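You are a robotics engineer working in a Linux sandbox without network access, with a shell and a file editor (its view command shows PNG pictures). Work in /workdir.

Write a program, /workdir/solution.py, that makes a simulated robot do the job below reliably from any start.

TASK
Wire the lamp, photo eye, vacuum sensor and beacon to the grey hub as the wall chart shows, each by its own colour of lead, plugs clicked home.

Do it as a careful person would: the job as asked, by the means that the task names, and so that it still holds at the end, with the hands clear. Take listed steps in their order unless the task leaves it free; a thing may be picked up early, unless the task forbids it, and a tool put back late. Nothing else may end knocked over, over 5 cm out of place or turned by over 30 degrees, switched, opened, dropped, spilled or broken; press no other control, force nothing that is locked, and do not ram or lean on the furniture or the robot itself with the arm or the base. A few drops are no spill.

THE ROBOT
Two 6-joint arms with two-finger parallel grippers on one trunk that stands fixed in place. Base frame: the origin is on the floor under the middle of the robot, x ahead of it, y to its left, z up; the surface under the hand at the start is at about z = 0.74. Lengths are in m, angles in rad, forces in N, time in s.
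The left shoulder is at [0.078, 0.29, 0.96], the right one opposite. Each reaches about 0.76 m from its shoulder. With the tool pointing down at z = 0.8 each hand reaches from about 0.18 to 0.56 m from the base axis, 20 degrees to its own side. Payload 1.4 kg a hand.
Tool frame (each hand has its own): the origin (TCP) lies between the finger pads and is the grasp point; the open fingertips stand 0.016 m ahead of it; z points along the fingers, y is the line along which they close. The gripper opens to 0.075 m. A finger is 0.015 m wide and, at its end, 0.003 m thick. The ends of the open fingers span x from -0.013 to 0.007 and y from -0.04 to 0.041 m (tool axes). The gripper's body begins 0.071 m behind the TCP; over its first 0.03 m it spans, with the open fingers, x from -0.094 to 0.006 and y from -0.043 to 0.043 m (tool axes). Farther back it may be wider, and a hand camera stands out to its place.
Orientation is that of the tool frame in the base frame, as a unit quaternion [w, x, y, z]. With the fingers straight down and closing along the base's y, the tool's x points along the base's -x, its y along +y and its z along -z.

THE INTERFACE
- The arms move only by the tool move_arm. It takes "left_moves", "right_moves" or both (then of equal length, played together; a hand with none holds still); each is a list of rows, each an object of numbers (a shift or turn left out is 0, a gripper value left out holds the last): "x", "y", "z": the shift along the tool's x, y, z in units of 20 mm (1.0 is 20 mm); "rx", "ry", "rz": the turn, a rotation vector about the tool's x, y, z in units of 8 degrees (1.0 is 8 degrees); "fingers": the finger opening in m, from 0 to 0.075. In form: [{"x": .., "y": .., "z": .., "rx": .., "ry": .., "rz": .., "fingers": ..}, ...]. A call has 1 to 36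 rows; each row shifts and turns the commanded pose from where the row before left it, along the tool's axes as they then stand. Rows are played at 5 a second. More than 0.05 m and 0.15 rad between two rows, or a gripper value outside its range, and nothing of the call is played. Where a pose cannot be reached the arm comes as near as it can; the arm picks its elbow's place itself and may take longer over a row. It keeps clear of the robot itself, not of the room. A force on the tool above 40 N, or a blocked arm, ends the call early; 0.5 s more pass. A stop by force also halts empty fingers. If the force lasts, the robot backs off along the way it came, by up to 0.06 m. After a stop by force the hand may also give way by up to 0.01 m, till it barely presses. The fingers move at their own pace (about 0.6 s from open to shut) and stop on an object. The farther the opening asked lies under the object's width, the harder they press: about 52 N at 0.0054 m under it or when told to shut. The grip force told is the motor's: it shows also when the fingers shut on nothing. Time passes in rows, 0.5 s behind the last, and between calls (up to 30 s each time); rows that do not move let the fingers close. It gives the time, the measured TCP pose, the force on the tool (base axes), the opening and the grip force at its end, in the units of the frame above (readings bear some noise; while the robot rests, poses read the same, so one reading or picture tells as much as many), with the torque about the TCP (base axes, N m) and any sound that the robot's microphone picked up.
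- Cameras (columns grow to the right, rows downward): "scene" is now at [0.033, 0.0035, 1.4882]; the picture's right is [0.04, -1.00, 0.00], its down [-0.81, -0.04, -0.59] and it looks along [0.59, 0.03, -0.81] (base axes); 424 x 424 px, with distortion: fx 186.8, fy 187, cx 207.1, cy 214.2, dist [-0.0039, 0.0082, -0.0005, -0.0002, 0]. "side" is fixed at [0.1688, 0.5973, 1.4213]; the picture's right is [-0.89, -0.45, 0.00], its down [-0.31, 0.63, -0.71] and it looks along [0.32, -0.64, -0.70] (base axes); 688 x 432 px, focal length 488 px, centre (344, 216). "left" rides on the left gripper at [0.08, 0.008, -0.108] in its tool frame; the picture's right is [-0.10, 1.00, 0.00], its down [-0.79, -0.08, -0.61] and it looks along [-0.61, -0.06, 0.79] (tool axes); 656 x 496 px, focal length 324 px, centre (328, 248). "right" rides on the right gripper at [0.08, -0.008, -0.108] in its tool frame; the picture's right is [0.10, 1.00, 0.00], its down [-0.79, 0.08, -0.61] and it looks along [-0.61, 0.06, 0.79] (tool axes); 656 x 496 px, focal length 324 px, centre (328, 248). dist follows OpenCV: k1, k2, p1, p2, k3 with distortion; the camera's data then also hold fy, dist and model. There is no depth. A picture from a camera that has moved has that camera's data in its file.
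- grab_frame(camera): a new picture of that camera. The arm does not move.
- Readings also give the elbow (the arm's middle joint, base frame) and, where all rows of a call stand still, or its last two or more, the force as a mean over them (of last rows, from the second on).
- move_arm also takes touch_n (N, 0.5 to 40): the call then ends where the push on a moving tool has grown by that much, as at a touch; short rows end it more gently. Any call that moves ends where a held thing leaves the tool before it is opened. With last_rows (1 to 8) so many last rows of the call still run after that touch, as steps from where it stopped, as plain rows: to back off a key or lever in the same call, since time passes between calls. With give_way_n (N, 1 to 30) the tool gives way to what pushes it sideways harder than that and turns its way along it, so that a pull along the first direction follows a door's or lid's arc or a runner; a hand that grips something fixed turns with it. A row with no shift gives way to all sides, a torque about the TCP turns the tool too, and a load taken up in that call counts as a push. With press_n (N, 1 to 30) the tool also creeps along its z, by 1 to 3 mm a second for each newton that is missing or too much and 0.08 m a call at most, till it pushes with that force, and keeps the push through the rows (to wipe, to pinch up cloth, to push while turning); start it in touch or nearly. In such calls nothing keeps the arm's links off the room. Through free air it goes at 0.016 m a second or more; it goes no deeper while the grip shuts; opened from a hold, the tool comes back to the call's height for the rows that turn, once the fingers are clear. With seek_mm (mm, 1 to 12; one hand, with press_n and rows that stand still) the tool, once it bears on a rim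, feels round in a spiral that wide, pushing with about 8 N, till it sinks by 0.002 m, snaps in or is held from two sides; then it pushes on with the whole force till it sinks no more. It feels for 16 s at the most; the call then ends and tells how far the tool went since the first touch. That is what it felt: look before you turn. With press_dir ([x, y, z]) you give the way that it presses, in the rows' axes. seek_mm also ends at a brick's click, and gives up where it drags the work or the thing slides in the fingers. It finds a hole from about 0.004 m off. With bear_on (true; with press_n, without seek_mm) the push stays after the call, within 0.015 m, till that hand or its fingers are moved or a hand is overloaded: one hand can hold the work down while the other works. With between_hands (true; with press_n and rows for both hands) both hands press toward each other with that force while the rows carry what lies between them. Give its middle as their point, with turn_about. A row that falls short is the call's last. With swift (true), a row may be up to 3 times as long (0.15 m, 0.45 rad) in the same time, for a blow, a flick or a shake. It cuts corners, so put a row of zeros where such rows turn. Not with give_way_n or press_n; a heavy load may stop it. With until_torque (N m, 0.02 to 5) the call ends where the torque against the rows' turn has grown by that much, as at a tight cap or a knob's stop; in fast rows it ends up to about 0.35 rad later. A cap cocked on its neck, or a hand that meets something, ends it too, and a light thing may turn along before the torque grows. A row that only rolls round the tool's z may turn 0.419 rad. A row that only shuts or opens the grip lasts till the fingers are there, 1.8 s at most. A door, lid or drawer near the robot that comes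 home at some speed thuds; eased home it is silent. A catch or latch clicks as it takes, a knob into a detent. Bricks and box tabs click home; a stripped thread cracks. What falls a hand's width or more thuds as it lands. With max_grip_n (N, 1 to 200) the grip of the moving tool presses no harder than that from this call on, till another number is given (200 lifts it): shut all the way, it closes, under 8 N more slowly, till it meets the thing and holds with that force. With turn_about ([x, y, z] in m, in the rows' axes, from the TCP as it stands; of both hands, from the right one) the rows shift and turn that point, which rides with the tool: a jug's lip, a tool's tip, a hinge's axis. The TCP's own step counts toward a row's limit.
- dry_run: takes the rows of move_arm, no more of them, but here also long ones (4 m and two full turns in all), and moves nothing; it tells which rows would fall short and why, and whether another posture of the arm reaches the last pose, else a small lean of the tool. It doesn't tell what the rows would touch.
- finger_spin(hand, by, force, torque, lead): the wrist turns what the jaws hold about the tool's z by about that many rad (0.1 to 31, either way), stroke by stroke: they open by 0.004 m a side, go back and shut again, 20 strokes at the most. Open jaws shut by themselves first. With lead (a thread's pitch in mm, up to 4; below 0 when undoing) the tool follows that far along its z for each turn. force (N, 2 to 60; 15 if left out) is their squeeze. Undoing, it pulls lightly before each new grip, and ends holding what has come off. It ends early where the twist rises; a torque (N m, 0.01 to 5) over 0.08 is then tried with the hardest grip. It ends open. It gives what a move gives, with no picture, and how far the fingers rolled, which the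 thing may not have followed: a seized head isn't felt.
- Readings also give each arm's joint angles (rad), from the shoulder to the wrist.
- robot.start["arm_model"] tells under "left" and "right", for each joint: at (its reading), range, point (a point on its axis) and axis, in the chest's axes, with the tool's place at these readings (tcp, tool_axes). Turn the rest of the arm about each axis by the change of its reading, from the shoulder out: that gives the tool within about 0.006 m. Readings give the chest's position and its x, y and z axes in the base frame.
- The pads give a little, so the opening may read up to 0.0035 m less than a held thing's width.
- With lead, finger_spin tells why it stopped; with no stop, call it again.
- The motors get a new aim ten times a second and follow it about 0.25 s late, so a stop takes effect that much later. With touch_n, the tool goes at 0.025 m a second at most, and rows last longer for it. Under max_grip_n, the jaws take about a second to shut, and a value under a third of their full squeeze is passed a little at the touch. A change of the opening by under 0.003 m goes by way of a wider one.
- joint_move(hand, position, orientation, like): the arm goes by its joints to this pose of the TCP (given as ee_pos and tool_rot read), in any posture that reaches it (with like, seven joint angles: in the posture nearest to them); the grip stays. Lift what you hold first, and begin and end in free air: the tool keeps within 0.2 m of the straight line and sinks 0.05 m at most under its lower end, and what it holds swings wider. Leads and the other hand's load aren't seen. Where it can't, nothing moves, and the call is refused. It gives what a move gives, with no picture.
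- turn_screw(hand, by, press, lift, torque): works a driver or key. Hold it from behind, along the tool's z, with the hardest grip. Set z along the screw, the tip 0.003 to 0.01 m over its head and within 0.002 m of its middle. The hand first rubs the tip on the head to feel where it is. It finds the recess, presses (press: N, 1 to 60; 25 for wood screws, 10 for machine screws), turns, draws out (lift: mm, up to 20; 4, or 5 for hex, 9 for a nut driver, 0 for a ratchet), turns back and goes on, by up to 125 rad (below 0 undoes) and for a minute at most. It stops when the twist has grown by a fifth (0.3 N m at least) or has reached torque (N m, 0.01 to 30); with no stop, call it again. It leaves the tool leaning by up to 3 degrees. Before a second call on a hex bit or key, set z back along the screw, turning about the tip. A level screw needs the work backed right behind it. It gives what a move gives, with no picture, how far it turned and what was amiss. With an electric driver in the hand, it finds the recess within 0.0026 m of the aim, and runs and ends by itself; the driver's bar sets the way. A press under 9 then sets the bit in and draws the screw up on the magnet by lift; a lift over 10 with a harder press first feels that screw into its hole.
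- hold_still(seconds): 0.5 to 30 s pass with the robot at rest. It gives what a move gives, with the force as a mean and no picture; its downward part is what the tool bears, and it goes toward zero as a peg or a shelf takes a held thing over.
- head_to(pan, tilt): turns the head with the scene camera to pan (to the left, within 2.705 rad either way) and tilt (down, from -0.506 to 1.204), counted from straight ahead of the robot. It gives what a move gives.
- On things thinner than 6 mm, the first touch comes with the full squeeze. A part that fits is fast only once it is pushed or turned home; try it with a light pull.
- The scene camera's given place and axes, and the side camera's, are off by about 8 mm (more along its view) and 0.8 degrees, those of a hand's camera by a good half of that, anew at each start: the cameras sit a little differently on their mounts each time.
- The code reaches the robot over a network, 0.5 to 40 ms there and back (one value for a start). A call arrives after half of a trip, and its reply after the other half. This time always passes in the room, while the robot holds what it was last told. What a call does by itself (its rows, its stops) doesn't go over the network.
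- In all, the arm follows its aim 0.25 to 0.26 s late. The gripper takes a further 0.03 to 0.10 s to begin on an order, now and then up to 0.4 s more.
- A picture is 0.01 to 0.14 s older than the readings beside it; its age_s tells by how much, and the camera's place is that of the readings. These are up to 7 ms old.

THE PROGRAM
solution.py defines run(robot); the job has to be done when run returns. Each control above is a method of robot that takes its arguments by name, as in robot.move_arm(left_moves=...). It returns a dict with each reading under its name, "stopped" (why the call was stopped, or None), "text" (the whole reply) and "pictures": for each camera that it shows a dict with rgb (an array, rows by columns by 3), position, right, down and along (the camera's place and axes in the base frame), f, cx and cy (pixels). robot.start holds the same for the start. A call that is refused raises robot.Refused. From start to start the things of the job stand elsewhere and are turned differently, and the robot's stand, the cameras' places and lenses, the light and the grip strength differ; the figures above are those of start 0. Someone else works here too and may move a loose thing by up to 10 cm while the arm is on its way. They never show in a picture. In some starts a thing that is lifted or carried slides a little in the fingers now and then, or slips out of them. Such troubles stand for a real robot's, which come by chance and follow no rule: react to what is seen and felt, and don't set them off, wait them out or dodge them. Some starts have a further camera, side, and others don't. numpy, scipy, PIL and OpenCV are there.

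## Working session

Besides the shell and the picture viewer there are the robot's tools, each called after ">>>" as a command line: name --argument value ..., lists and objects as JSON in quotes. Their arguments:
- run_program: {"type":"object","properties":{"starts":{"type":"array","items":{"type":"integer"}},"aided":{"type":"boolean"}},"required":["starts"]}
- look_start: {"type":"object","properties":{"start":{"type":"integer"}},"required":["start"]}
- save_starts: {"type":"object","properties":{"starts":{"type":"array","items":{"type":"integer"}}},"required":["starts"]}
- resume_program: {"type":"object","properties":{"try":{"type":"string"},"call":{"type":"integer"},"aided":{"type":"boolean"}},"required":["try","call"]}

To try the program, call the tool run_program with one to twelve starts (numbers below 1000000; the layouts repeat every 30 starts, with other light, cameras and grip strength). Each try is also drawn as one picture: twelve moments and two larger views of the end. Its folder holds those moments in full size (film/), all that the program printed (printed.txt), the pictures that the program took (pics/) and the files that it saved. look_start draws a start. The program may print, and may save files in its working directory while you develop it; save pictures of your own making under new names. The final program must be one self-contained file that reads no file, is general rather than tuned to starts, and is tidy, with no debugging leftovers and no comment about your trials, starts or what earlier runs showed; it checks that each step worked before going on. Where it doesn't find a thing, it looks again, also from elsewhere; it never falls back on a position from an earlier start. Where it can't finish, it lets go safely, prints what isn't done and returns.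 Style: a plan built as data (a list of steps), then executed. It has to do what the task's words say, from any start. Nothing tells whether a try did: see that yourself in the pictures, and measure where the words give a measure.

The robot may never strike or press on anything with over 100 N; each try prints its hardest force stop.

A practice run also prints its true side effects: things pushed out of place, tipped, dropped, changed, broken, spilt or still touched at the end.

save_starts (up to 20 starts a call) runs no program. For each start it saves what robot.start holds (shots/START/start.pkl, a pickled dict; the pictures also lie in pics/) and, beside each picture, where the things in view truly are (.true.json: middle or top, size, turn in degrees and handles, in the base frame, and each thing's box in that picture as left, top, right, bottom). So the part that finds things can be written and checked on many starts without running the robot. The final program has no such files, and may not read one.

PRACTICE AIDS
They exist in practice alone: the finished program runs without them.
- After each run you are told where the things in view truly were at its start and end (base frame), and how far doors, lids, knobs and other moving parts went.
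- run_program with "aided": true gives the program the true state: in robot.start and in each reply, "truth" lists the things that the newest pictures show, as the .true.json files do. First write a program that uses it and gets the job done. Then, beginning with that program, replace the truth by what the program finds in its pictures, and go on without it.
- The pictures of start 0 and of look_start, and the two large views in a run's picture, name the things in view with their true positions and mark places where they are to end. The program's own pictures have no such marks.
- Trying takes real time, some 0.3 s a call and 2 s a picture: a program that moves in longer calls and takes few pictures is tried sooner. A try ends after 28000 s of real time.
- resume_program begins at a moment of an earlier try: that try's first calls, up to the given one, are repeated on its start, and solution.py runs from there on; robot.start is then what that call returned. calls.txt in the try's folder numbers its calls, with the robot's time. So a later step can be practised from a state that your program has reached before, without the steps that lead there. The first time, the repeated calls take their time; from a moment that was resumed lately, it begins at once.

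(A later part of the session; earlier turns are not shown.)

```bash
        return self.bench.distance(arm_balls(self.hand, q, width), travelling) - BALL_RADII

    def travel_gap(self, q, width):
        mine, theirs = arm_balls(self.hand, q, width), arm_balls(self.other.hand, self.other.joints, self.other.width)
        between = np.sqrt(abs(dot(mine, mine)[..., None] + dot(theirs, theirs) - 2 * mine @ theirs.T)) - BALL_RADII
        return np.minimum(self.room(q, width, True), between.min(-1) - BALL_RADII).min(-1)

    def play(self, aims, width=None, rest=0):
        """Send the tool through these aims, one to a row."""
        rows = []
        for p, R in aims:
            before, axes = self.aim
            steps = np.r_[(p - before) @ axes / ROW_SHIFT, rotvec(axes.T @ R) / ROW_TURN]
            rows.append(dict(zip(("x", "y", "z", "rx", "ry", "rz"), steps.tolist())))
            self.aim = (p, R)
        rows += [{"x": 0.0} for _ in range(rest)]
        if width is not None:
            rows[0]["fingers"] = float(width)
        for first in range(0, len(rows), MOST_ROWS):
            try:
                self.reply = self.robot.move_arm(**{f"{self.hand}_moves": rows[first:first + MOST_ROWS]})
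                self.other.reply, trouble = self.reply, self.reply["stopped"]
            except self.robot.Refused as refusal:
                trouble = str(refusal)
            if trouble:
                self.aim = self.reading()
                raise Setback(trouble)

    def follow(self, path, step, width=None, rest=0):
        """Play a dense path of aims in rows no longer than `step`."""
        p, R = path
        turns = norm(rotvec(np.swapaxes(R[:-1], 1, 2) @ R[1:]))
        length = np.cumsum(np.maximum(norm(np.diff(p, axis=0)) / step, turns / 0.12))
        marks = np.linspace(0, length[-1], int(length[-1]) + 2)[1:-1]
        self.play([(p[i], R[i]) for i in [*np.searchsorted(length, marks) + 1, -1]], width, rest)

    def aim_at(self, p, R, step=0.012, width=None, rest=0):
        share = np.linspace(0, 1, 300)[:, None]
        before, axes = self.aim
        self.follow((before + share * (p - before), axes @ turn(share * rotvec(axes.T @ R))), step, width, rest)

    def slide(self, p, R, step=0.012, width=None, rest=0):
        """Move the tool in a straight line."""
        self.aim_at(*self.aim_for(self.joints_for(p, R)), step, width, rest)

    def shift(self, offset, step=0.012, rest=0):
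        self.aim_at(self.aim[0] + offset, self.aim[1], step, rest=rest)

    def settle(self, p, R, tolerance=0.001):
        """Lead the aim on until the soft joints have brought the tool to this pose."""
        wanted, axes = self.aim_for(self.joints_for(p, R))
        for _ in range(5):
            at, turned = self.reading()
            twist = rotvec(axes @ turned.T)
            if norm(wanted - at) < tolerance and norm(twist) < 0.025:
                return
            gain = 1.0 if norm(wanted - at) > 0.006 else 0.8
            self.aim_at(self.aim[0] + gain * (wanted - at), turn(0.7 * twist) @ self.aim[1])
            if norm(self.aim[0] - self.reading()[0]) > 0.025:
                raise Setback(f"the {self.hand} hand is held back")

    def route(self, goal, width):
        """A path of joint angles that keeps clear: straight for the tool or the joints, bent aside if need be."""
        start = self.joints
        need = min(0.02, self.travel_gap(np.array([start, goal]), width).min() - 0.003)

        def path(straight, bend, count):
            share = np.linspace(0, 1, count)[:, None]
            p, R = forward(self.hand, start + share * (goal - start))
            p = p + straight * (p[0] + share * (p[-1] - p[0]) - p)
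            return inverse(self.hand, p + np.minimum(1, 2 * np.sin(np.pi * share)) * bend, R)

        bends = sorted(np.transpose(grid([0, 0.05, -0.05, 0.11], [0, 0.08, -0.08], [0, 0.03, 0.07, 0.13])), key=norm)
        least_margin = min(0.05, self.margin(start) - 0.01)
        for bend, straight in itertools.product(bends, (1, 0.5, 0)):
            q = path(straight, bend, 40)
            if self.margin(q).min() > least_margin and self.travel_gap(q, width).min() > need:
                return path(straight, bend, 900)
        raise Setback(f"no clear way for the {self.hand} arm")

    def travel(self, goal, width=None, rest=1):
        p, R = self.aim_for(self.route(goal, max(self.width, width or 0)))
        fade = np.linspace(1, 0, len(p))[:, None]
        path = p + fade * (self.aim[0] - p[0]), turn(fade * rotvec(self.aim[1] @ R[0].T)) @ R
        self.follow(path, 0.025 if self.held else 0.038, width, rest)
        if norm(self.aim[0] - self.reading()[0]) > 0.025:
            self.aim_at(*self.reading())
            raise Setback(f"the {self.hand} hand is held back")

    def grip(self, width):
        self.play([], width, rest=3)

    def park(self):
        goal = inverse(self.hand, np.array([0.28, -0.35 * SIDE[self.hand], 0.98]), np.diag([-1.0, 1.0, -1.0]))
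        if norm(goal - self.joints) > 0.2:
            self.travel(goal, rest=0)

    def exert(self, force, point):
        """Aim so that the joints' springs push with this force at a point of the held plug."""
        q = inverse(self.hand, *self.reading())
        p, R, points, axes = chain(self.hand, q)
        torque = np.cross(axes, p + R @ point - points) @ force
        self.aim_at(*forward(self.hand, np.clip(q + torque / STIFFNESS, JOINT_LOW, JOINT_HIGH)), 0.007, rest=2)

    def picture(self):
        return self.robot.grab_frame(camera=self.hand)["pictures"][self.hand]

    def look(self, learn=False):
        """Take a picture; with `learn`, the rings in it first improve the calibration."""
        picture, calibration = self.picture(), self.calibration
        place, axes = nominal_mount(self.hand)
        R = picture_axes(picture) @ axes.T
        q = inverse(self.hand, picture["position"] - R @ place, R)
        tool, camera = calibration.poses(self.hand, q, calibration.state)
        view = View(picture, *camera)
        view.hide_hand(*tool, self.width)

        def add(rings):
            calibration.add(self.hand, q, view.focal, rings)
            view.tool, (view.place, view.axes) = calibration.poses(self.hand, q, calibration.state)

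        if learn and self.sighting_count() < 5:
            if not (rings := calibration.match(self.hand, q, view)):
                return view
            add(rings)
            calibration.sightings.pop()
        if learn:
            found = [find_ring(view, socket, 0.008) for socket in calibration.sockets.values()]
            if rings := {k: view.project(ring) - view.middle for k, ring in enumerate(found) if ring is not None}:
                add(rings)
        return view

    def sighting_count(self):
        return sum(sighting[0] == self.hand for sighting in self.calibration.sightings)

    def viewpoints(self, target, distances, leans):
        """Postures in the clear from which the camera sees the target, and how far each leans."""
        distance, lean, toward, roll = grid(distances, leans, np.arange(8) * np.pi / 4, np.arange(12) * np.pi / 6)
        level = turn([0, np.arcsin(-CLEAR_SIGHT[0]), 0]) @ np.diag([-1.0, 1.0, -1.0])
        R = turn(heading(toward) * lean[:, None]) @ turn(roll[:, None] * UP) @ level
        p = target - distance[:, None] * (R @ CLEAR_SIGHT) - R @ nominal_mount(self.hand)[0]
        q = self.joints_for(p, R)
        good = np.flatnonzero((self.margin(q) > 0.12) & ((lean > 0) | (toward == 0)))
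        good = good[self.travel_gap(q[good], OPEN) > (0.025 if self.sighting_count() > 3 else 0.045)]
        if not len(good):
            raise Setback(f"the {self.hand} camera cannot get a view")
        return q[good], lean[good]

    def look_at(self, target, distance):
        q, lean = self.viewpoints(target, [distance, distance + 0.04], [0, 0.2, 0.4, 0.65])
        self.travel(q[np.argmin(self.effort(q) + 2 * lean)], OPEN)
        return self.look(learn=True)
E
cat > src/e_job.py <<'E'


# ---------------------------------------------------------------- the job

FRONT_GRIP, REAR_GRIP = 0.0175, -0.002
GRIP_RANGE = (0.0105, 0.015)
PICK_OPENING, TAKE_OPENING, RELEASE_OPENING = 0.027, 0.04, 0.03
PASSING_ANGLES = {-90: 0, -80: 0.3, -105: 0.15, -120: 0.4, 100: 0.4, 112: 0.25, 125: 0.5}
SHIFTING_ANGLES = {-55: 0.4, -70: 0.1, -90: 0, -120: 0.2, 60: 0.4, 90: 0, 125: 0.3}
SEATING_ANGLES = {15: 0, 0: 0.1, 30: 0.3, -15: 0.5, -28: 0.7, -40: 1.0}
PUSH, PULL = 20.0, 5.5
LEAD_REACH = 0.33
SURVEY_VIEWS = 10


def spare_room(gaps, balls, centre, growth):
    """The least gap, after an allowance that grows with the distance from the work."""
    return (gaps - growth * np.clip(norm(balls - centre) - 0.02, 0, 0.2)).min(-1)


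def closing_line(yaw, axis, roll):
    level = np.cross(UP, heading(yaw))
    return level * np.cos(roll)[..., None] + np.cross(axis, level) * np.sin(roll)[..., None]


def held_angle(plug):
    return np.arctan2(plug.axis[0], plug.axis[2])


def plug_in_hand(colour, angle, along):
    axis = np.array([np.sin(angle), 0, np.cos(angle)])
    return Plug(colour, PAD - along * axis, axis)


class Wiring:
    def __init__(self, robot):
        self.robot, self.bench = robot, Bench()
        self.arms = [Arm(robot, hand, self.bench) for hand in SIDE]
        self.arms[0].other, self.arms[1].other = self.arms[::-1]
        self.overview = None

    # ---- getting to know the bench

    def find_row(self):
        for x, arm in itertools.product((0.33, 0.26, 0.4, 0.3, 0.36), self.arms):
            if arm.sighting_count() == 0:
                arm.other.park()
                known = self.bench.calibration.sightings
                arm.look_at(self.bench.hub * [bool(known), 1, 1] + [x - 0.33 * bool(known), -0.07 * SIDE[arm.hand], 0], 0.29)
        if not all(arm.sighting_count() for arm in self.arms):
            raise Setback("the row of sockets is not found")

    def calibrate(self, hand):
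        """Find the camera's mount over the bare table, then the arm's errors from unlike views of the row."""
        arm = self.arms[list(SIDE).index(hand)]
        arm.other.park()
        best = 0
        for across in (0.22, 0.1, 0.3):
            above = np.array([min(self.bench.hub[0] + 0.1, 0.47), self.bench.hub[1] - across * SIDE[hand], 0.88])
            arm.travel(arm.joints_for(above, np.diag([-1.0, 1.0, -1.0])))
            shots = []
            for width in (0.012, 0.04, OPEN):
                arm.grip(width)
                shots.append((arm.picture(), arm.width))
            mount, share = fit_mount(hand, shots)
            if share > best:
                best, self.bench.calibration.mounts[hand] = share, mount
            if best > 0.6:
                break
        target = self.bench.hub + [0.02, -0.04 * SIDE[hand], 0]
        visited = [arm.joints]
        while arm.sighting_count() < SURVEY_VIEWS:
            if len(visited) > 2 * SURVEY_VIEWS:
                raise Setback(f"the {hand} camera does not make out the sockets")
            q, _ = arm.viewpoints(target, [0.22, 0.29], [0.15, 0.45, 0.8])
            novelty = norm(q[:, None] - np.array(visited)).min(1)
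            visited.append(q[np.argmax(novelty - 0.45 * norm(q - arm.joints))])
            arm.travel(visited[-1])
            self.note_plugs(arm.look(learn=True))

    def lying_plugs(self, view, colour):
        bench, plugs = self.bench, []
        upright = [bench.sockets[name] + SEATED * UP for name in bench.plugged]
        for level in (TABLE, bench.hub[2] + 0.003):
            def allowed(points):
                good = bench.on_table(points) & (abs(bench.support(points) - level) < 0.01)
                for centre in upright:
                    good &= norm(np.cross(unit(points - view.place), centre - view.place)) > 0.015
                return good & (bench.tower_distance(points) > 0.005)
            plugs += find_lying(view, colour, level, allowed)
        return plugs

    def note_plugs(self, view):
        """Bring the list of lying plugs up to date, and give those that this view shows."""
        seen = [plug for colour in COLOURS for plug in self.lying_plugs(view, colour)]
        kept = [old for old in self.bench.lying if all(norm(old.centre - new.centre) > 0.015 for new in seen)]
        self.bench.lying = [plug for colour in COLOURS for plug in
                            [p for p in seen + kept if p.colour == colour][:self.loose_ends(colour)]]
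        return seen

    def loose_ends(self, colour):
        return 2 - list(self.bench.plugged.values()).count(colour)

    # ---- picking a plug up

    def search(self, colour):
        """Look for loose plugs of a colour: where they last were, then all over the table."""
        hub = self.bench.hub * [1, 1, 0] + TABLE * UP
        places = [plug.centre for plug in self.bench.lying if plug.colour == colour]
        places += [hub + [x, y, 0] for x in (0.12, 0.0, 0.24) for y in (0.1, -0.1, 0.3, -0.32)]
        for place in places:
            arm = min(self.arms, key=lambda a: norm(place - arm_base(a.hand)) + 0.3 * norm(place - a.pose[0]))
            try:
                arm.other.park()
                self.overview = arm.look_at(place, 0.26)
            except Setback:
                continue
            if plugs := [plug for plug in self.note_plugs(self.overview) if plug.colour == colour]:
                return plugs
        raise Setback(f"no loose {colour} plug is to be seen")

    def clutter(self, plug, along):
        """The share of the ground under the open fingers that other leads and plugs cover."""
        s, across = grid(np.linspace(-0.007, 0.007, 8), np.r_[-16:-9, 10:17] / 1000)
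        points = plug.centre + np.outer(along + s, plug.axis) + np.outer(across, np.cross(UP, plug.axis))
        covered = sample(sum(self.overview.mask.values()), self.overview.project(points), 0) > 0
        for other in self.bench.lying:
            if norm(other.centre - plug.centre) > 0.005:
                covered |= segment_distance(points, other.centre, other.centre + 0.02 * other.axis) < BODY_RADIUS
        return covered.mean()

    def table_poses(self, arm, plug, along, angles):
        """The cheapest way to have the fingers round a lying plug: cost, angle and roll."""
        angle, roll = np.radians(grid(list(angles), [0, 8, -8, 16, -16, 24, -24, 32, -32]))
        p, R = self.table_pose(plug, along, angle, roll)
        q, above = arm.joints_for(p, R), arm.joints_for(self.lifted(p, R), R)
        cost = np.maximum(arm.effort(q), arm.effort(above)) + 8 * roll ** 2
        cost += np.repeat(list(angles.values()), len(angle) // len(angles))
        balls = arm_balls(arm.hand, q, PICK_OPENING)
        over_table = np.where(BALL_RADII > 0.006, balls[..., 2] - TABLE - BALL_RADII, 1)
        spare = spare_room(np.minimum(arm.room(q, PICK_OPENING), over_table), balls, plug.centre, 0.06)
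        cost += np.where(spare > -0.004, 200 * np.maximum(0.004 - spare, 0), np.inf)
        best = cost.argmin()
        return cost[best], angle[best], roll[best]

    @staticmethod
    def table_pose(plug, along, angle, roll):
        yaw = np.arctan2(plug.axis[1], plug.axis[0])
        R = grasp_axes(heading(yaw), closing_line(yaw, heading(yaw), roll + np.pi * (angle > 0)), angle)
        return plug.centre + along * heading(yaw) - R @ PAD, R

    @staticmethod
    def lifted(p, R):
        back = p - 0.025 * R[..., 2]
        return back + UP * np.maximum(TRAVEL_FLOOR + 0.03 - back[..., 2:], 0.02)

    def pick(self, colour, sockets):
        takers = {arm: min(self.seating_costs(arm, colour, sockets).values()) for arm in self.arms}
        options = []
        for plug, arm in itertools.product(self.search(colour), self.arms):
            for along, angles, onward in ((FRONT_GRIP, PASSING_ANGLES, min(takers[arm.other], 4.5)), (0.003, SHIFTING_ANGLES, 4)):
                cost, angle, roll = self.table_poses(arm, plug, along, angles)
                options.append((cost + onward + 6 * self.clutter(plug, along), arm, plug, (along, angle, roll)))
        cost, arm, plug, grasp = min(options, key=lambda option: option[0])
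        if not np.isfinite(cost):
            raise Setback(f"the {colour} plug is out of reach")
        arm.other.park()
        p, R = self.table_pose(plug, *grasp)
        arm.travel(arm.joints_for(self.lifted(p, R), R), PICK_OPENING, rest=0)
        arm.slide(p - 0.025 * R[:, 2], R, 0.02, rest=1)
        near = [seen for seen in self.lying_plugs(arm.look(), colour)
                if norm(seen.centre - plug.centre) < 0.015 and seen.axis @ plug.axis > 0.9]
        if not near:
            raise Setback(f"the {colour} plug is no longer where it was")
        p, R = self.table_pose(min(near, key=lambda seen: norm(seen.centre - plug.centre)), *grasp)
        arm.settle(p - 0.017 * R[:, 2], R, 0.0015)
        arm.shift(0.017 * R[:, 2] - 0.004 * UP, 0.006)
        arm.grip(0)
        self.bench.lying = [other for other in self.bench.lying if other is not plug]
        arm.held = plug_in_hand(colour, grasp[1], grasp[0])
        if not GRIP_RANGE[0] < arm.width < GRIP_RANGE[1]:
            self.let_go(arm)
            raise Setback(f"the fingers did not close on the {colour} plug alone")
        arm.slide(self.lifted(p, R), R, 0.015, rest=1)
        self.check_held(arm, arm.look())

    def let_go(self, arm):
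        arm.held = None
        arm.grip(RELEASE_OPENING)
        p, R = arm.pose
        arm.slide(p - 0.025 * R[:, 2], R)
        arm.slide(self.lifted(p + 0.02 * UP, R), R, 0.02)

    def check_held(self, arm, view):
        """Measure how the plug sits between the fingers."""
        if arm.width < GRIP_RANGE[0]:
            raise Setback("the plug has left the fingers")
        p, R = view.tool
        before = arm.held
        slide, sink, tip = grid(np.arange(-8, 9) * 0.0015, np.arange(-3, 4) * 0.0015, np.arange(-6, 7) * 0.07)
        tipped = turn(np.outer(tip, [0, 1, 0]))
        axes = tipped @ before.axis
        centres = PAD + tipped @ (before.centre - PAD) + slide[:, None] * axes + sink[:, None] * np.cross(axes, [0, 1, 0])
        scores = plug_scores(view, before.colour, p + centres @ R.T, axes @ R.T, 0.0011)
        best = np.argmax(scores - 5 * abs(slide) - 15 * abs(sink) - 0.4 * abs(tip))
        guess = Plug(before.colour, centres[best], axes[best]).moved(p, R)
        plug, share = fit_plug(view, guess, guess, R, [0.0012, 0.0003, 0.0012], [0.025, 0.006, 0.025])
        if share > 0.45:
            arm.held = plug.seen_from(p, R)
        return share

    def put_down(self, arm, sockets):
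        """Lay the plug where it is easy to pick up for passing on."""
        colour, hub = arm.held.colour, self.bench.hub
        now = arm.held.moved(*arm.pose)
        givers = [a for a in self.arms if np.isfinite(min(self.seating_costs(a.other, colour, sockets).values()))]
        angle = np.degrees(held_angle(arm.held))
        angles = {np.copysign(np.clip(abs(angle), 58, 125), angle): 0}
        along = (PAD - arm.held.centre) @ arm.held.axis
        options = []
        for x, y, swing in zip(*grid([0.08, 0.12, 0.16], np.linspace(-0.15, 0.15, 7), np.radians([0, 35, -35, 70, -70, 120, -120]))):
            plug = Plug(colour, np.array([hub[0] + x, y, TABLE + BODY_RADIUS]), turn(swing * UP) @ unit(now.axis * [1, 1, 0]))
            if self.within_reach(colour, plug.centre):
                cost, *grasp = self.table_poses(arm, plug, along, angles)
                cost += 4 * norm(plug.centre - now.centre) + 0.5 * abs(swing)
                cost += 5 * sum(self.clutter(plug, s) for s in (-0.01, 0.005, 0.02, 0.035))
                if np.isfinite(cost):
                    cost += min(self.table_poses(giver, plug, FRONT_GRIP, PASSING_ANGLES)[0] for giver in givers)
                options.append((cost, plug, grasp))
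        cost, plug, grasp = min(options, key=lambda option: option[0])
        if np.isfinite(cost):
            arm.other.park()
            p, R = self.table_pose(plug, along, *grasp)
            arm.travel(arm.joints_for(self.lifted(p, R), R), rest=0)
            lowest = (p + R @ (arm.held.centre + PIN_END * arm.held.axis))[2] - 0.003
            arm.slide(p + max(TABLE - lowest, 0.001) * UP, R)
            self.bench.lying.insert(0, plug)
        self.let_go(arm)

    # ---- passing it to the other hand

    def within_reach(self, colour, places):
        """Whether the lead is long enough for its loose plug to be at these places."""
        fixed = [self.bench.sockets[name] + 0.05 * UP for name, lead in self.bench.plugged.items() if lead == colour]
        return norm(places - fixed[0]) < LEAD_REACH if fixed else np.ones(places.shape[:-1], bool)

    def plan_passing(self, giver, sockets):
        """The giver's posture, and the taker's angle and line of closing; None if there is no way."""
        taker, held = giver.other, giver.held
        now = held.moved(*giver.pose)
        angles = {angle: cost for angle, cost in self.seating_costs(taker, held.colour, sockets).items() if np.isfinite(cost)}
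        along = min(REAR_GRIP, (PAD - held.centre) @ held.axis - 0.0195)
        if not angles or along < -0.009:
            return None
        places = np.transpose(grid(np.array([0.07, 0.13, 0.19]) + self.bench.hub[0], np.linspace(-0.16, 0.16, 5), [0.86, 0.9, 0.94]))
        places = places[self.within_reach(held.colour, places)]
        index, yaw, dip = grid(range(len(places)), np.radians(np.arange(0, 360, 15)), np.radians([10, 30, 50]))
        place, axis = places[index], heading(yaw) * np.cos(dip)[:, None] - np.outer(np.sin(dip), UP)
        base = 4 * norm((place - now.centre) * [1, 1, 0.5]) + 0.7 * np.arccos(np.clip(axis @ now.axis, -1, 1)) - 0.3 * dip
        rolls = np.radians(np.arange(0, 360, 15))
        R = grasp_axes(axis[:, None], closing_line(yaw[:, None], axis[:, None], rolls), held_angle(held))
        giving = giver.joints_for(place[:, None] - R @ held.centre, R)
        tilt, angle = np.radians(grid([0, 15, -15, 30, -30, 180, 165, 195, 150, 210], list(angles)))
        R = grasp_axes(axis[:, None], closing_line(yaw[:, None], axis[:, None], tilt), angle)
        p = (place + along * axis)[:, None] - R @ PAD
        taking = taker.joints_for(p, R)
        taking_cost = np.maximum(taker.effort(taking), taker.effort(taker.joints_for(p - 0.05 * R[..., 2], R)))
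        taking_cost += np.tile(list(angles.values()), len(tilt) // len(angles)) + 1.5 * np.sin(tilt) ** 2 + 0.15 * np.cos(tilt)
        cost = base[:, None, None] + giver.effort(giving)[:, :, None] + taking_cost[:, None]
        choices = np.argwhere(np.isfinite(cost))
        choices = choices[np.argsort(cost[tuple(choices.T)])]
        for batch in np.array_split(choices[:30000], 100):
            k, g, t = batch.T
            batch = batch[(giver.room(giving[k, g], TAKE_OPENING, True).min(-1) > 0.012)
                          & (taker.room(taking[k, t], TAKE_OPENING, True).min(-1) > 0.012)]
            for widths in ((0.013, TAKE_OPENING), (0.013, 0.013), (RELEASE_OPENING, 0.013)):
                k, g, t = batch.T
                mine, theirs = arm_balls(giver.hand, giving[k, g], widths[0]), arm_balls(taker.hand, taking[k, t], widths[1])
                gaps = (norm(mine[:, :, None] - theirs[:, None]) - BALL_RADII).min(-1) - BALL_RADII
                batch = batch[spare_room(gaps, mine, place[k, None], 0.12) > 0.0025]
            for k, g, t in batch:
                behind = taker.joints_for(p[k, t] - 0.05 * R[k, t, :, 2], R[k, t])
                if taker.room(behind, TAKE_OPENING, True).min() > 0.012:
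                    return giving[k, g], along, angle[t], R[k, t, :, 1]
        return None

    def pass_over(self, giver, posture, along, angle, closing):
        taker, colour = giver.other, giver.held.colour

        def taking_pose(plug):
            R = grasp_axes(plug.axis, unit(closing - plug.axis * (plug.axis @ closing)), angle)
            return plug.centre + along * plug.axis - R @ PAD, R

        planned = giver.held
        giver.travel(posture)
        self.check_held(giver, giver.look(learn=True))
        if norm(giver.held.centre - planned.centre) > 0.004 or giver.held.axis @ planned.axis < 0.985:
            raise Setback("the plug has slid in the fingers")
        p, R = taking_pose(giver.held.moved(*giver.pose))
        taker.travel(taker.joints_for(p - 0.05 * R[:, 2], R), TAKE_OPENING, rest=0)
        taker.slide(p - 0.022 * R[:, 2], R, rest=1)
        view, expected = taker.look(), giver.held.moved(*giver.pose)
        steps = np.arange(-12, 13) * 0.001
        shifts = np.transpose(grid(steps, steps, [0])) @ view.axes.T
        scores = plug_scores(view, colour, expected.centre + shifts, expected.axis, 0.0012)
        guess = Plug(colour, expected.centre + shifts[np.argmax(scores - 8 * norm(shifts))], expected.axis)
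        plug, share = fit_plug(view, guess, expected, np.eye(3), [0.002] * 3, [0.012] * 3)
        if share < 0.45:
            taker.slide(p - 0.05 * R[:, 2], R)
            raise Setback(f"the {taker.hand} camera does not make out the offered plug")
        p, R = taking_pose(plug)
        taker.settle(p - 0.012 * R[:, 2], R, 0.003)
        taker.settle(p, R, 0.0012)
        taken = plug.seen_from(*taker.pose)
        taker.grip(0)
        if not GRIP_RANGE[0] < taker.width < GRIP_RANGE[1]:
            taker.grip(TAKE_OPENING)
            taker.slide(p - 0.05 * R[:, 2], R)
            raise Setback(f"the {taker.hand} fingers did not close on the plug alone")
        taker.held, giver.held = Plug(colour, taken.centre * [1, 0, 1], unit(taken.axis * [1, 0, 1])), None
        giver.grip(RELEASE_OPENING)
        p, R = giver.pose
        giver.slide(p - 0.04 * R[:, 2], R, 0.015)
        giver.park()

    # ---- seating it

    def seating_pose(self, arm, held, name):
        """The cheapest turn of the hand about the plug in this socket: cost and tool axes."""
        socket = self.bench.sockets[name]
        upright = Rotation.align_vectors([-UP], [held.axis])[0].as_matrix()
        R = turn(np.outer(np.arange(72) * np.pi / 36, UP)) @ upright
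        p = socket + SEATED * UP - R @ held.centre
        q, above = arm.joints_for(p, R), arm.joints_for(self.lifted(p + 0.02 * UP, R), R)
        cost = np.maximum(arm.effort(q), arm.effort(above)) - 0.1 * norm(q - arm.joints) + 0.2 * R[:, 0, 0]
        spare = np.minimum.reduce([spare_room(arm.room(at, RELEASE_OPENING), arm_balls(arm.hand, at, RELEASE_OPENING), socket, 0.06)
                                   for at in (q, arm.joints_for(p + 0.05 * UP, R))])
        cost += np.where(spare > 0.002, 100 * np.maximum(0.01 - spare, 0), np.inf)
        return cost.min(), R[cost.argmin()]

    def seating_costs(self, arm, colour, sockets):
        """For each angle at which the arm might hold the plug, the cost of seating it."""
        return {angle: cost + min(self.seating_pose(arm, plug_in_hand(colour, np.radians(angle), REAR_GRIP), name)[0] + extra
                                  for name, extra in sockets.items()) for angle, cost in SEATING_ANGLES.items()}

    def seat(self, arm, name, R):
        socket = self.bench.sockets[name]

        def over(place, height):
            axes = Rotation.align_vectors([-UP], [R @ arm.held.axis])[0].as_matrix() @ R
            return place + (PIN_END + height) * UP - axes @ arm.held.centre, axes

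        def look():
            view = arm.look(learn=True)
            self.check_held(arm, view)
            if (R @ arm.held.axis)[2] > -0.98:
                raise Setback("the plug has turned in the fingers")
            return find_ring(view, self.bench.sockets[name], 0.008)

        arm.other.park()
        arm.travel(arm.joints_for(*over(socket, 0.05)), rest=0)
        sight = unit(R @ (arm.held.centre - nominal_mount(arm.hand)[0]))
        aside = unit(R[:, 0] * [1, 1, 0]) * (-0.02 if sight[2] < -0.93 else 0)
        for offset in (aside, 0.018 * R[:, 1], -0.018 * R[:, 1]):
            arm.slide(*over(socket + offset, 0.018), rest=1)
            if (ring := look()) is not None:
                break
        else:
            ring = self.bench.sockets[name]
        for reach in (0, 0.006, 0.009):
            arm.settle(*over(ring, 0.008), 0.002)
            if (closer := look()) is not None:
                ring = closer
            arm.settle(*over(ring, 0.004), 0.0007)
            arm.shift(-0.013 * UP, 0.004)
            if reach:
                p, axes = arm.aim
                share = np.linspace(0.25, 1, 34)
                arm.play([(p + reach * s * heading(s * 9 * np.pi), axes) for s in share] + [(p, axes)])
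            if self.push_home(arm):
                self.bench.plugged[name] = arm.held.colour
                self.let_go(arm)
                return
        arm.slide(*over(ring, 0.05))
        raise Setback(f"the plug does not hold in {name}")

    def push_home(self, arm):
        """Push the plug in and tell whether it then withstands a light pull."""
        pin = arm.held.centre + SEATED * arm.held.axis
        arm.exert(-0.55 * PUSH * UP, pin)
        arm.exert(-PUSH * UP, pin)
        arm.exert(0 * UP, pin)
        arm.exert(0 * UP, pin)
        seated = arm.held.moved(*arm.pose).centre
        arm.exert(PULL * UP, pin)
        if arm.held.moved(*arm.pose).centre[2] - seated[2] > 0.005:
            return False
        arm.exert(-0.7 * PUSH * UP, pin)
        arm.exert(0 * UP, pin)
        return True

    def advance(self, colour, sockets):
        """Do the next thing that brings a plug of this colour nearer to one of the sockets."""
        arm = next((arm for arm in self.arms if arm.held), None)
        if arm is None:
            return self.pick(colour, sockets)
        if arm.width < GRIP_RANGE[0]:
            return self.let_go(arm)
        if (PAD - arm.held.centre) @ arm.held.axis < 0.008 and arm.held.axis[2] > 0.5:
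            options = {name: self.seating_pose(arm, arm.held, name) for name in sockets}
            name = min(options, key=lambda n: options[n][0] + sockets[n])
            if np.isfinite(options[name][0]):
                return self.seat(arm, name, options[name][1])
        if passing := self.plan_passing(arm, sockets):
            return self.pass_over(arm, *passing)
        return self.put_down(arm, sockets)

    def connect(self, colour, port, device):
        for _ in range(24):
            sockets = {name: extra for name, extra in ((device, 0), (port, 1.2)) if name not in self.bench.plugged}
            if not sockets:
                return
            try:
                self.advance(colour, sockets)
            except Setback as setback:
                print(f"{colour} lead: {setback}")
        raise Setback(f"the {colour} lead is not connected")

    def stand_clear(self):
        for arm in self.arms:
            arm.park()


def run(robot):
    job = Wiring(robot)
    plan = [("find_row",), ("calibrate", "right"), ("calibrate", "left"),
            ("connect", "red", "X2", "lamp"), ("connect", "yellow", "X1", "eye"),
            ("connect", "blue", "X4", "vacuum"), ("connect", "green", "X3", "beacon"), ("stand_clear",)]
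    for name, *arguments in plan:
        try:
            getattr(job, name)(*arguments)
        except Setback as setback:
            print(f"not done: {setback}")
E
cat > dev/hook.py <<'E'


# ======== dev hooks
import sys, time, traceback, functools, pickle
np.set_printoptions(precision=4, suppress=True, linewidth=200)
sys.stdout=open('log.txt','w',buffering=1)
G={'truth':None,'n':0,'t':0,'t0':time.time(),'depth':0}
WR=open('wrench.txt','w',buffering=1)
def L(*a): print('%4d %5.0f %5.0f '%(G['n'],G['t'],time.time()-G['t0'])+'  '*G['depth'],*a)
def mm(v): return np.round(np.asarray(v)*1000,1)
def fmt(a):
    if isinstance(a,Arm): return a.hand
    if isinstance(a,(str,dict)): return str(a)
    if isinstance(a,(float,np.floating)): return '%.3f'%a
    if isinstance(a,np.ndarray) and a.size<7: return str(a.round(3))
    return '.'
def trace(cls,name):
    f=getattr(cls,name)
    def g(self,*a,**k):
        L('>',name,*map(fmt,a)); G['depth']+=1
        try: return f(self,*a,**k)
        finally: G['depth']-=1
    setattr(cls,name,g)
for n in 'find_row calibrate pick put_down pass_over seat let_go connect search rake drag tug verify read_chart sweep recover reseat'.split():
    if hasattr(Wiring,n): trace(Wiring,n)
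def after(obj,name,cb):
    isd=isinstance(obj,dict); f=obj[name] if isd else getattr(obj,name)
    def g(*a,**k):
        r=f(*a,**k); cb(r,*a,**k); return r
    if isd: obj[name]=g
    else: setattr(obj,name,g)
def terr(plug):
    T=[t for t in G['truth'] or [] if t['name']==plug.colour+' plug']
    if not T: return ''
    c=plug.centre+0.003*plug.axis; t=min(T,key=lambda t:norm(c-t['centre']))
    return 'err %s tilt %.0f/%s'%(mm(c-t['centre']).round(),np.degrees(np.arccos(-plug.axis[2])),t.get('tilt'))
def draw(view,plug,tag,ok=True):
    im=view.rgb.copy(); u=view.project(plug.centre).round().astype(int); o=np.clip(u-70,0,[656-140,496-140]); im=cv2.resize(im[o[1]:o[1]+140,o[0]:o[0]+140],None,fx=3,fy=3,interpolation=cv2.INTER_CUBIC)
    for a in list(plug_outline(view,plug.centre,plug.axis)[0])+[view.project(plug.centre+PIN_END*plug.axis)]: cv2.circle(im,tuple(np.round((a-o)*3+1).astype(int).tolist()),2,(255,255,255) if ok else (255,0,255),-1)
    cv2.putText(im,'%d %s'%(G['n'],tag),(4,16),0,.5,(255,255,255)); cv2.imwrite('d%04d_%s.jpg'%(G['n'],tag),im[:,:,::-1])
def cb_fit(r,view,start,prior,frame,ps,as_):
    if as_[0]<.2:
        G['fit']=r; draw(view,r[0],'fit',r[1]>.45); L('fit share %.2f'%r[1],'moved',mm(r[0].centre-prior.centre),terr(r[0]))
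after(globals(),'fit_plug',cb_fit)
after(globals(),'fit_mount',lambda r,h,s:L('mount',mm(r[0][0]-nominal_mount(h)[0]),'share %.2f'%r[1]))
after(Wiring,'check_held',lambda r,s,arm,v:L('held',arm.hand,'a %.1f s %.1f off %.1f w %.1f'%(np.degrees(held_angle(arm.held)),1000*(PAD-arm.held.centre)@arm.held.axis,1000*np.cross(arm.held.axis,PAD-arm.held.centre)[1],arm.width*1000)))
def cb_ly(r,s,v,c):
    if c==G.get('col'):
        for p in r: L('lying',c,p.centre.round(3),'yaw %.0f'%np.degrees(np.arctan2(p.axis[1],p.axis[0])),terr(p))
after(Wiring,'lying_plugs',cb_ly)
_adv=Wiring.advance
def adv(s,c,*a): G['col']=c; return _adv(s,c,*a)
Wiring.advance=adv
after(Arm,'exert',lambda r,a,f,p:L('exert',f[2].round(1),'F',a.force.round(1),'pin',mm(a.pose[0]+a.pose[1]@p-min(a.bench.sockets.values(),key=lambda s:norm(s-a.pose[0]))),'tilt %.1f'%np.degrees(np.arccos(-(a.pose[1]@a.held.axis)[2]))))
after(Arm,'grip',lambda r,a,w:L('grip',a.hand,'w %.1f'%(a.width*1000),'F',a.force.round(1),'at',a.pose[0].round(3),'z',a.pose[1][:,2].round(2)) if w==0 else 0)
def cb_cal(r,s,h):
    c=s.bench.calibration; x=c.state[c.PART[h]]; L('cal',np.degrees(x[:6]).round(1),np.degrees(x[7:12]).round(2),mm(x[12:15]),np.degrees(x[15:]).round(2),'hub',s.bench.hub,[len(x[3])//2 for x in c.sightings])
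after(Wiring,'calibrate',cb_cal)
class Spy:
    def __init__(s,r): s.r=r; s.start=r.start; s.Refused=r.Refused
    def __getattr__(s,n):
        def f(**k):
            G['n']+=1; r=getattr(s.r,n)(**k); G['t']=r.get('time',G['t'])
            if n=='grab_frame': G['truth']=r.get('truth')
            else:
                x=[l for l in r['text'].split('\n') if not l.startswith(('left','right','time','chest','head'))]
                if x: L('TEXT',x)
                for a in G['job'].arms:
                    if a.hand+'_moves' in k: print(G['n'],SIDE[a.hand],*r[a.hand+'_joint angles'],*inverse(a.hand,*a.aim).round(4),*r.get(a.hand+'_mean force',r[a.hand+'_force']),*r[a.hand+'_wrist_torque'],r[a.hand+'_width'],file=WR)
            return r
        return f
after(Wiring,'__init__',lambda r,s,robot:G.update(job=s))
_run=run
def run(robot):
    try: _run(Spy(robot))
    except Exception: traceback.print_exc(file=sys.stdout)
    L('END',G['job'].bench.plugged); cb_cal(0,G['job'],'left'); cb_cal(0,G['job'],'right'); L(mm(np.array(list(G['job'].bench.sockets.values()))-G['job'].bench.hub).T)
E
dev/build.sh dev/hook.py; python -m py_compile solution.py && echo ok
```

```text
ok
```

>>> run_program --starts '[0]' --aided true

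```text
start 0: the program ran to its end; ended at 1014 s after 702 calls; force stops 0; side effects: none; picture: runs/011_start0/film.png
truly, at the start (base frame, m): yellow lead middle [0.437, -0.152, 0.742]; yellow plug middle [0.427, -0.017, 0.747], turned -3.0 degrees; yellow plug middle [0.386, -0.027, 0.747], turned -89.0 degrees; red lead middle [0.425, 0.261, 0.742]; red plug middle [0.44, 0.127, 0.747], turned 157.0 degrees; red plug middle [0.399, 0.129, 0.747], turned 15.0 degrees; green lead middle [0.567, 0.21, 0.742]; green plug middle [0.526, 0.081, 0.747], turned 146.0 degrees; green plug middle [0.488, 0.1, 0.747], turned -4.0 degrees; blue lead middle [0.552, -0.124, 0.742]; blue plug middle [0.518, 0.007, 0.747], turned 11.0 degrees; blue plug middle [0.479, -0.01, 0.747], turned -145.0 degrees
truly, at the end (base frame, m): yellow lead middle [0.325, 0.003, 0.787]; yellow plug middle [0.41, 0.195, 0.747], turned 169.0 degrees; yellow plug middle [0.325, -0.169, 0.792], turned 147.0 degrees; red lead middle [0.372, 0.181, 0.79]; red plug middle [0.325, 0.045, 0.788], turned -160.0 degrees; red plug middle [0.325, 0.321, 0.797], turned -146.0 degrees; green lead middle [0.303, 0.041, 0.804]; green plug middle [0.324, -0.004, 0.789], turned 131.0 degrees; green plug middle [0.379, -0.082, 0.752], turned 123.0 degrees; blue lead middle [0.368, 0.006, 0.778]; blue plug middle [0.515, -0.043, 0.747], turned -108.0 degrees; blue plug middle [0.325, -0.055, 0.788], turned -144.0 degrees
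```

```bash
cd /workdir; wc -l runs/011_start0/log.txt; head -100 runs/011_start0/log.txt | cut -c1-200
```

```text
382 runs/011_start0/log.txt
   0     0     0  > find_row
  12    26    17  > calibrate right
  19    33    23    mount [ 1.2 -2.3 -2.5] share 0.86
  37    65    48  cal [-0.5 -0.7  0.6  0.3 -1.6  0.8] [ 0.05 -0.02  0.6   1.06  0.39] [-0.7  0.3  0.2] [-0.19 -0.21  0.  ] hub [0.3222 0.0218 0.7723] [5, 5, 4, 3, 6, 4, 3, 4, 5, 5, 5]
  37    65    48  > calibrate left
  45    74    54    mount [-2.7  0.2  0.7] share 0.86
  63   106    79  cal [-0.6 -0.1  0.2  0.2 -1.7 -3.2] [0.03 0.04 0.58 0.68 0.49] [-0.4  0.   0.2] [ 0.16 -0.19  0.02] hub [0.3214 0.0212 0.772 ] [5, 5, 4, 3, 6, 4, 3, 4, 5, 5, 5, 6, 4, 5, 4, 3, 4, 5, 
  63   106    79  > connect red X2 lamp
  63   106    79    > pick red {'lamp': 0, 'X2': 1.2}
  63   106    79      > search red
  65   110    82        lying red [0.437 0.132 0.746] yaw -93 err [-3.  2. -0.] tilt 90/90
  69   119    87      lying red [0.393 0.139 0.745] yaw -93 err [-6.  7. -2.] tilt 90/90
red lead: the red plug is no longer where it was
  69   119    87    > pick red {'lamp': 0, 'X2': 1.2}
  69   119    87      > search red
  72   127    92        lying red [0.437 0.132 0.747] yaw -93 err [-3.  2. -0.] tilt 90/90
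  72   127    92        lying red [0.395 0.134 0.747] yaw -92 err [-4.  2.  0.] tilt 90/90
  76   136    97      lying red [0.437 0.136 0.745] yaw -93 err [-4.  6. -2.] tilt 91/90
red lead: the red plug is no longer where it was
  76   136    97    > pick red {'lamp': 0, 'X2': 1.2}
  76   136    97      > search red
  79   144   101        lying red [0.437 0.132 0.747] yaw -93 err [-3.  2. -0.] tilt 90/90
  79   144   101        lying red [0.395 0.134 0.747] yaw -93 err [-4.  2. -0.] tilt 90/90
  83   154   107      lying red [0.436 0.136 0.746] yaw -92 err [-4.  6. -1.] tilt 90/90
  83   154   107      lying red [0.394 0.138 0.746] yaw -93 err [-6.  6. -1.] tilt 91/90
  89   160   110      grip right w 13.1 F [-2.5 -3.5  1.8] at [0.393 0.116 0.758] z [ 0.01  0.37 -0.93]
  91   162   113      fit share 0.69 moved [ 0.1 -0.1 -0.5] err [-1.  3.  0.] tilt 91/91
  91   162   113      held right a 112.1 s 18.9 off 0.5 w 13.1
  91   162   113    > pass_over right [ 0.859  0.882  0.895  0.922  1.216 -0.632] -0.002 0.262 [-1.  0.  0.]
  93   164   116      fit share 0.69 moved [ 0.1 -0.4 -1.1] err [-1.  2.  0.] tilt 78/81
  93   164   116      held right a 108.5 s 18.3 off 1.3 w 13.1
  96   169   121      fit share 0.95 moved [-2.5  1.5 -1.6] err [-3.  3. -0.] tilt 77/81
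 102   175   126      grip left w 12.8 F [ 1.4  1.  -0.1] at [0.39  0.171 0.895] z [-0.02 -0.89 -0.46]
 105   181   130    > seat left lamp .
 108   186   138      fit share 1.00 moved [-0.3 -0.1  0. ] err [-4.  1.  1.] tilt 1/3
 108   186   138      held left a 15.6 s -1.6 off -0.1 w 13.1
 110   187   140      fit share 1.00 moved [-0.1 -0.   0.1] err [-5.  1.  1.] tilt 1/3
 110   187   140      held left a 16.1 s -1.6 off -0.2 w 13.1
 117   194   151      exert -11.0 F [0.8 0.8 6.9] pin [-1.3 -0.2  4.4] tilt 0.2
 118   195   154      TEXT ['heard: snap']
 118   195   154      exert -20.0 F [ 0.7  0.5 14.4] pin [-2.6 -0.6 -1.2] tilt 0.3
 119   198   157      exert 0.0 F [-0.9 -0.3  0.6] pin [-0.6 -0.3 -0.2] tilt 0.1
 120   199   158      exert 0.0 F [-0.1  0.5 -0. ] pin [-0.6 -0.4 -0.1] tilt 0.1
 121   200   160      exert 5.5 F [-1.2  0.1 -0.8] pin [-0.2 -0.5  0.3] tilt 0.1
 122   202   163      exert -14.0 F [-0.5  0.3 12.1] pin [-1.8 -0.  -0.8] tilt 0.2
 123   204   166      exert 0.0 F [-1.2 -0.1  0.1] pin [-0.8 -0.2 -0.1] tilt 0.2
 123   204   166      > let_go left
 126   208   169    > pick red {'X2': 1.2}
 126   208   169      > search red
 130   212   172        lying red [0.469 0.128 0.746] yaw -84 err [-4.  2. -1.] tilt 90/90
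 133   220   177      lying red [0.469 0.128 0.746] yaw -85 err [-4.  2. -1.] tilt 89/90
 136   224   180      grip left w 0.0 F [-1.6  0.8  6. ] at [0.477 0.11  0.767] z [ 0.03 -0.01 -1.  ]
 136   224   180      > let_go left
red lead: the fingers did not close on the red plug alone
 139   228   183    > pick red {'X2': 1.2}
 139   228   184      > search red
 141   230   185        lying red [0.469 0.13  0.747] yaw -85 err [-4.  3. -0.] tilt 90/90
 144   233   188      lying red [0.47  0.13  0.745] yaw -84 err [-3.  3. -2.] tilt 89/90
 147   237   192      grip left w 0.0 F [-1.5  0.3  6.4] at [0.478 0.112 0.767] z [ 0.04 -0.   -1.  ]
 147   237   192      > let_go left
red lead: the fingers did not close on the red plug alone
 150   241   197    > pick red {'X2': 1.2}
 150   241   197      > search red
 164   272   219        lying red [0.336 0.166 0.747] yaw -127 err [-5.  1.  0.] tilt 91/90
red lead: the red plug is no longer where it was
 167   276   222    > pick red {'X2': 1.2}
 167   276   222      > search red
 169   279   225        lying red [0.338 0.168 0.747] yaw -127 err [-3.  3.  0.] tilt 90/90
red lead: the red plug is no longer where it was
 172   283   228    > pick red {'X2': 1.2}
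 172   283   228      > search red
 188   317   255        lying red [0.336 0.166 0.747] yaw -127 err [-5.  1. -0.] tilt 91/90
 191   321   259      lying red [0.338 0.168 0.746] yaw -128 err [-2.  4. -1.] tilt 91/90
 198   328   265      grip left w 13.1 F [-0.9  0.1  4.6] at [0.327 0.151 0.757] z [ 0.24  0.3  -0.93]
 200   330   271      fit share 0.69 moved [-0.4 -0.9 -0.4] err [ 3.  8. -4.] tilt 91/91
 200   330   271      held left a 112.6 s 22.6 off 4.6 w 13.1
 200   330   271    > pass_over left [ 0.522  0.05   2.618 -0.465  1.386 -0.412] -0.002 0.262 [0.866 0.5   0.   ]
 202   334   283      fit share 0.69 moved [-0.2  0.4 -0.7] err [ 2. -5. -1.] tilt 61/60
 202   334   283      held left a 113.1 s 23.4 off 4.8 w 13.1
 205   339   292      fit share 1.00 moved [-5.4  8.2 -0.4] err [-3.  3. -1.] tilt 61/61
 212   345   308      grip right w 12.8 F [2.  0.7 0.1] at [0.392 0.081 0.865] z [-0.38  0.61 -0.7 ]
 215   351   323    > seat right X2 .
 218   355   336      fit share 0.90 moved [-0.8  0.7  0.7] err [-2.  3.  0.] tilt 1/2
 218   355   336      held right a 14.7 s -1.5 off -1.9 w 12.8
 223   358   344      fit share 0.95 moved [ 0.1 -0.2 -0.2] err [-4.  3.  1.] tilt 1/1
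 223   358   344      held right a 13.9 s -0.1 off -3.2 w 12.8
 230   365   359      exert -11.0 F [-1.  -1.6  9.3] pin [ 0.2 -1.1  3.2] tilt 0.5
 231   367   364      TEXT ['heard: snap']
 231   367   364      exert -20.0 F [-0.9 -0.5 18.7] pin [-0.6 -2.  -2.3] tilt 1.0
 232   370   371      exert 0.0 F [-2.2 -2.7  0.3] pin [ 0.7 -0.7  0.1] tilt 0.8
 233   371   373      exert 0.0 F [-0.5 -0.2  0.1] pin [ 1.2 -0.6  0.3] tilt 0.6
 234   373   376      exert 5.5 F [-1.9 -1.9 -0.6] pin [ 2.  -0.6  0.9] tilt 0.6
 235   376   382      exert -14.0 F [-1.4 -1.4 13.6] pin [ 0.7 -1.6 -1.6] tilt 1.0
 236   378   386      exert 0.0 F [-1.  -0.7  0.5] pin [ 1.5 -0.5  0.2] tilt 0.9
 236   378   386      > let_go right
 239   382   391  > connect yellow X1 eye
 239   382   391    > pick yellow {'eye': 0, 'X1': 1.2}
 239   382   391      > search yellow
 241   384   394        lying yellow [ 0.424 -0.018  0.744] yaw 103 err [-4.  2. -3.] tilt 89/90
 244   391   399      lying yellow [ 0.423 -0.016  0.744] yaw 104 err [-5.  4. -3.] tilt 89/90
```

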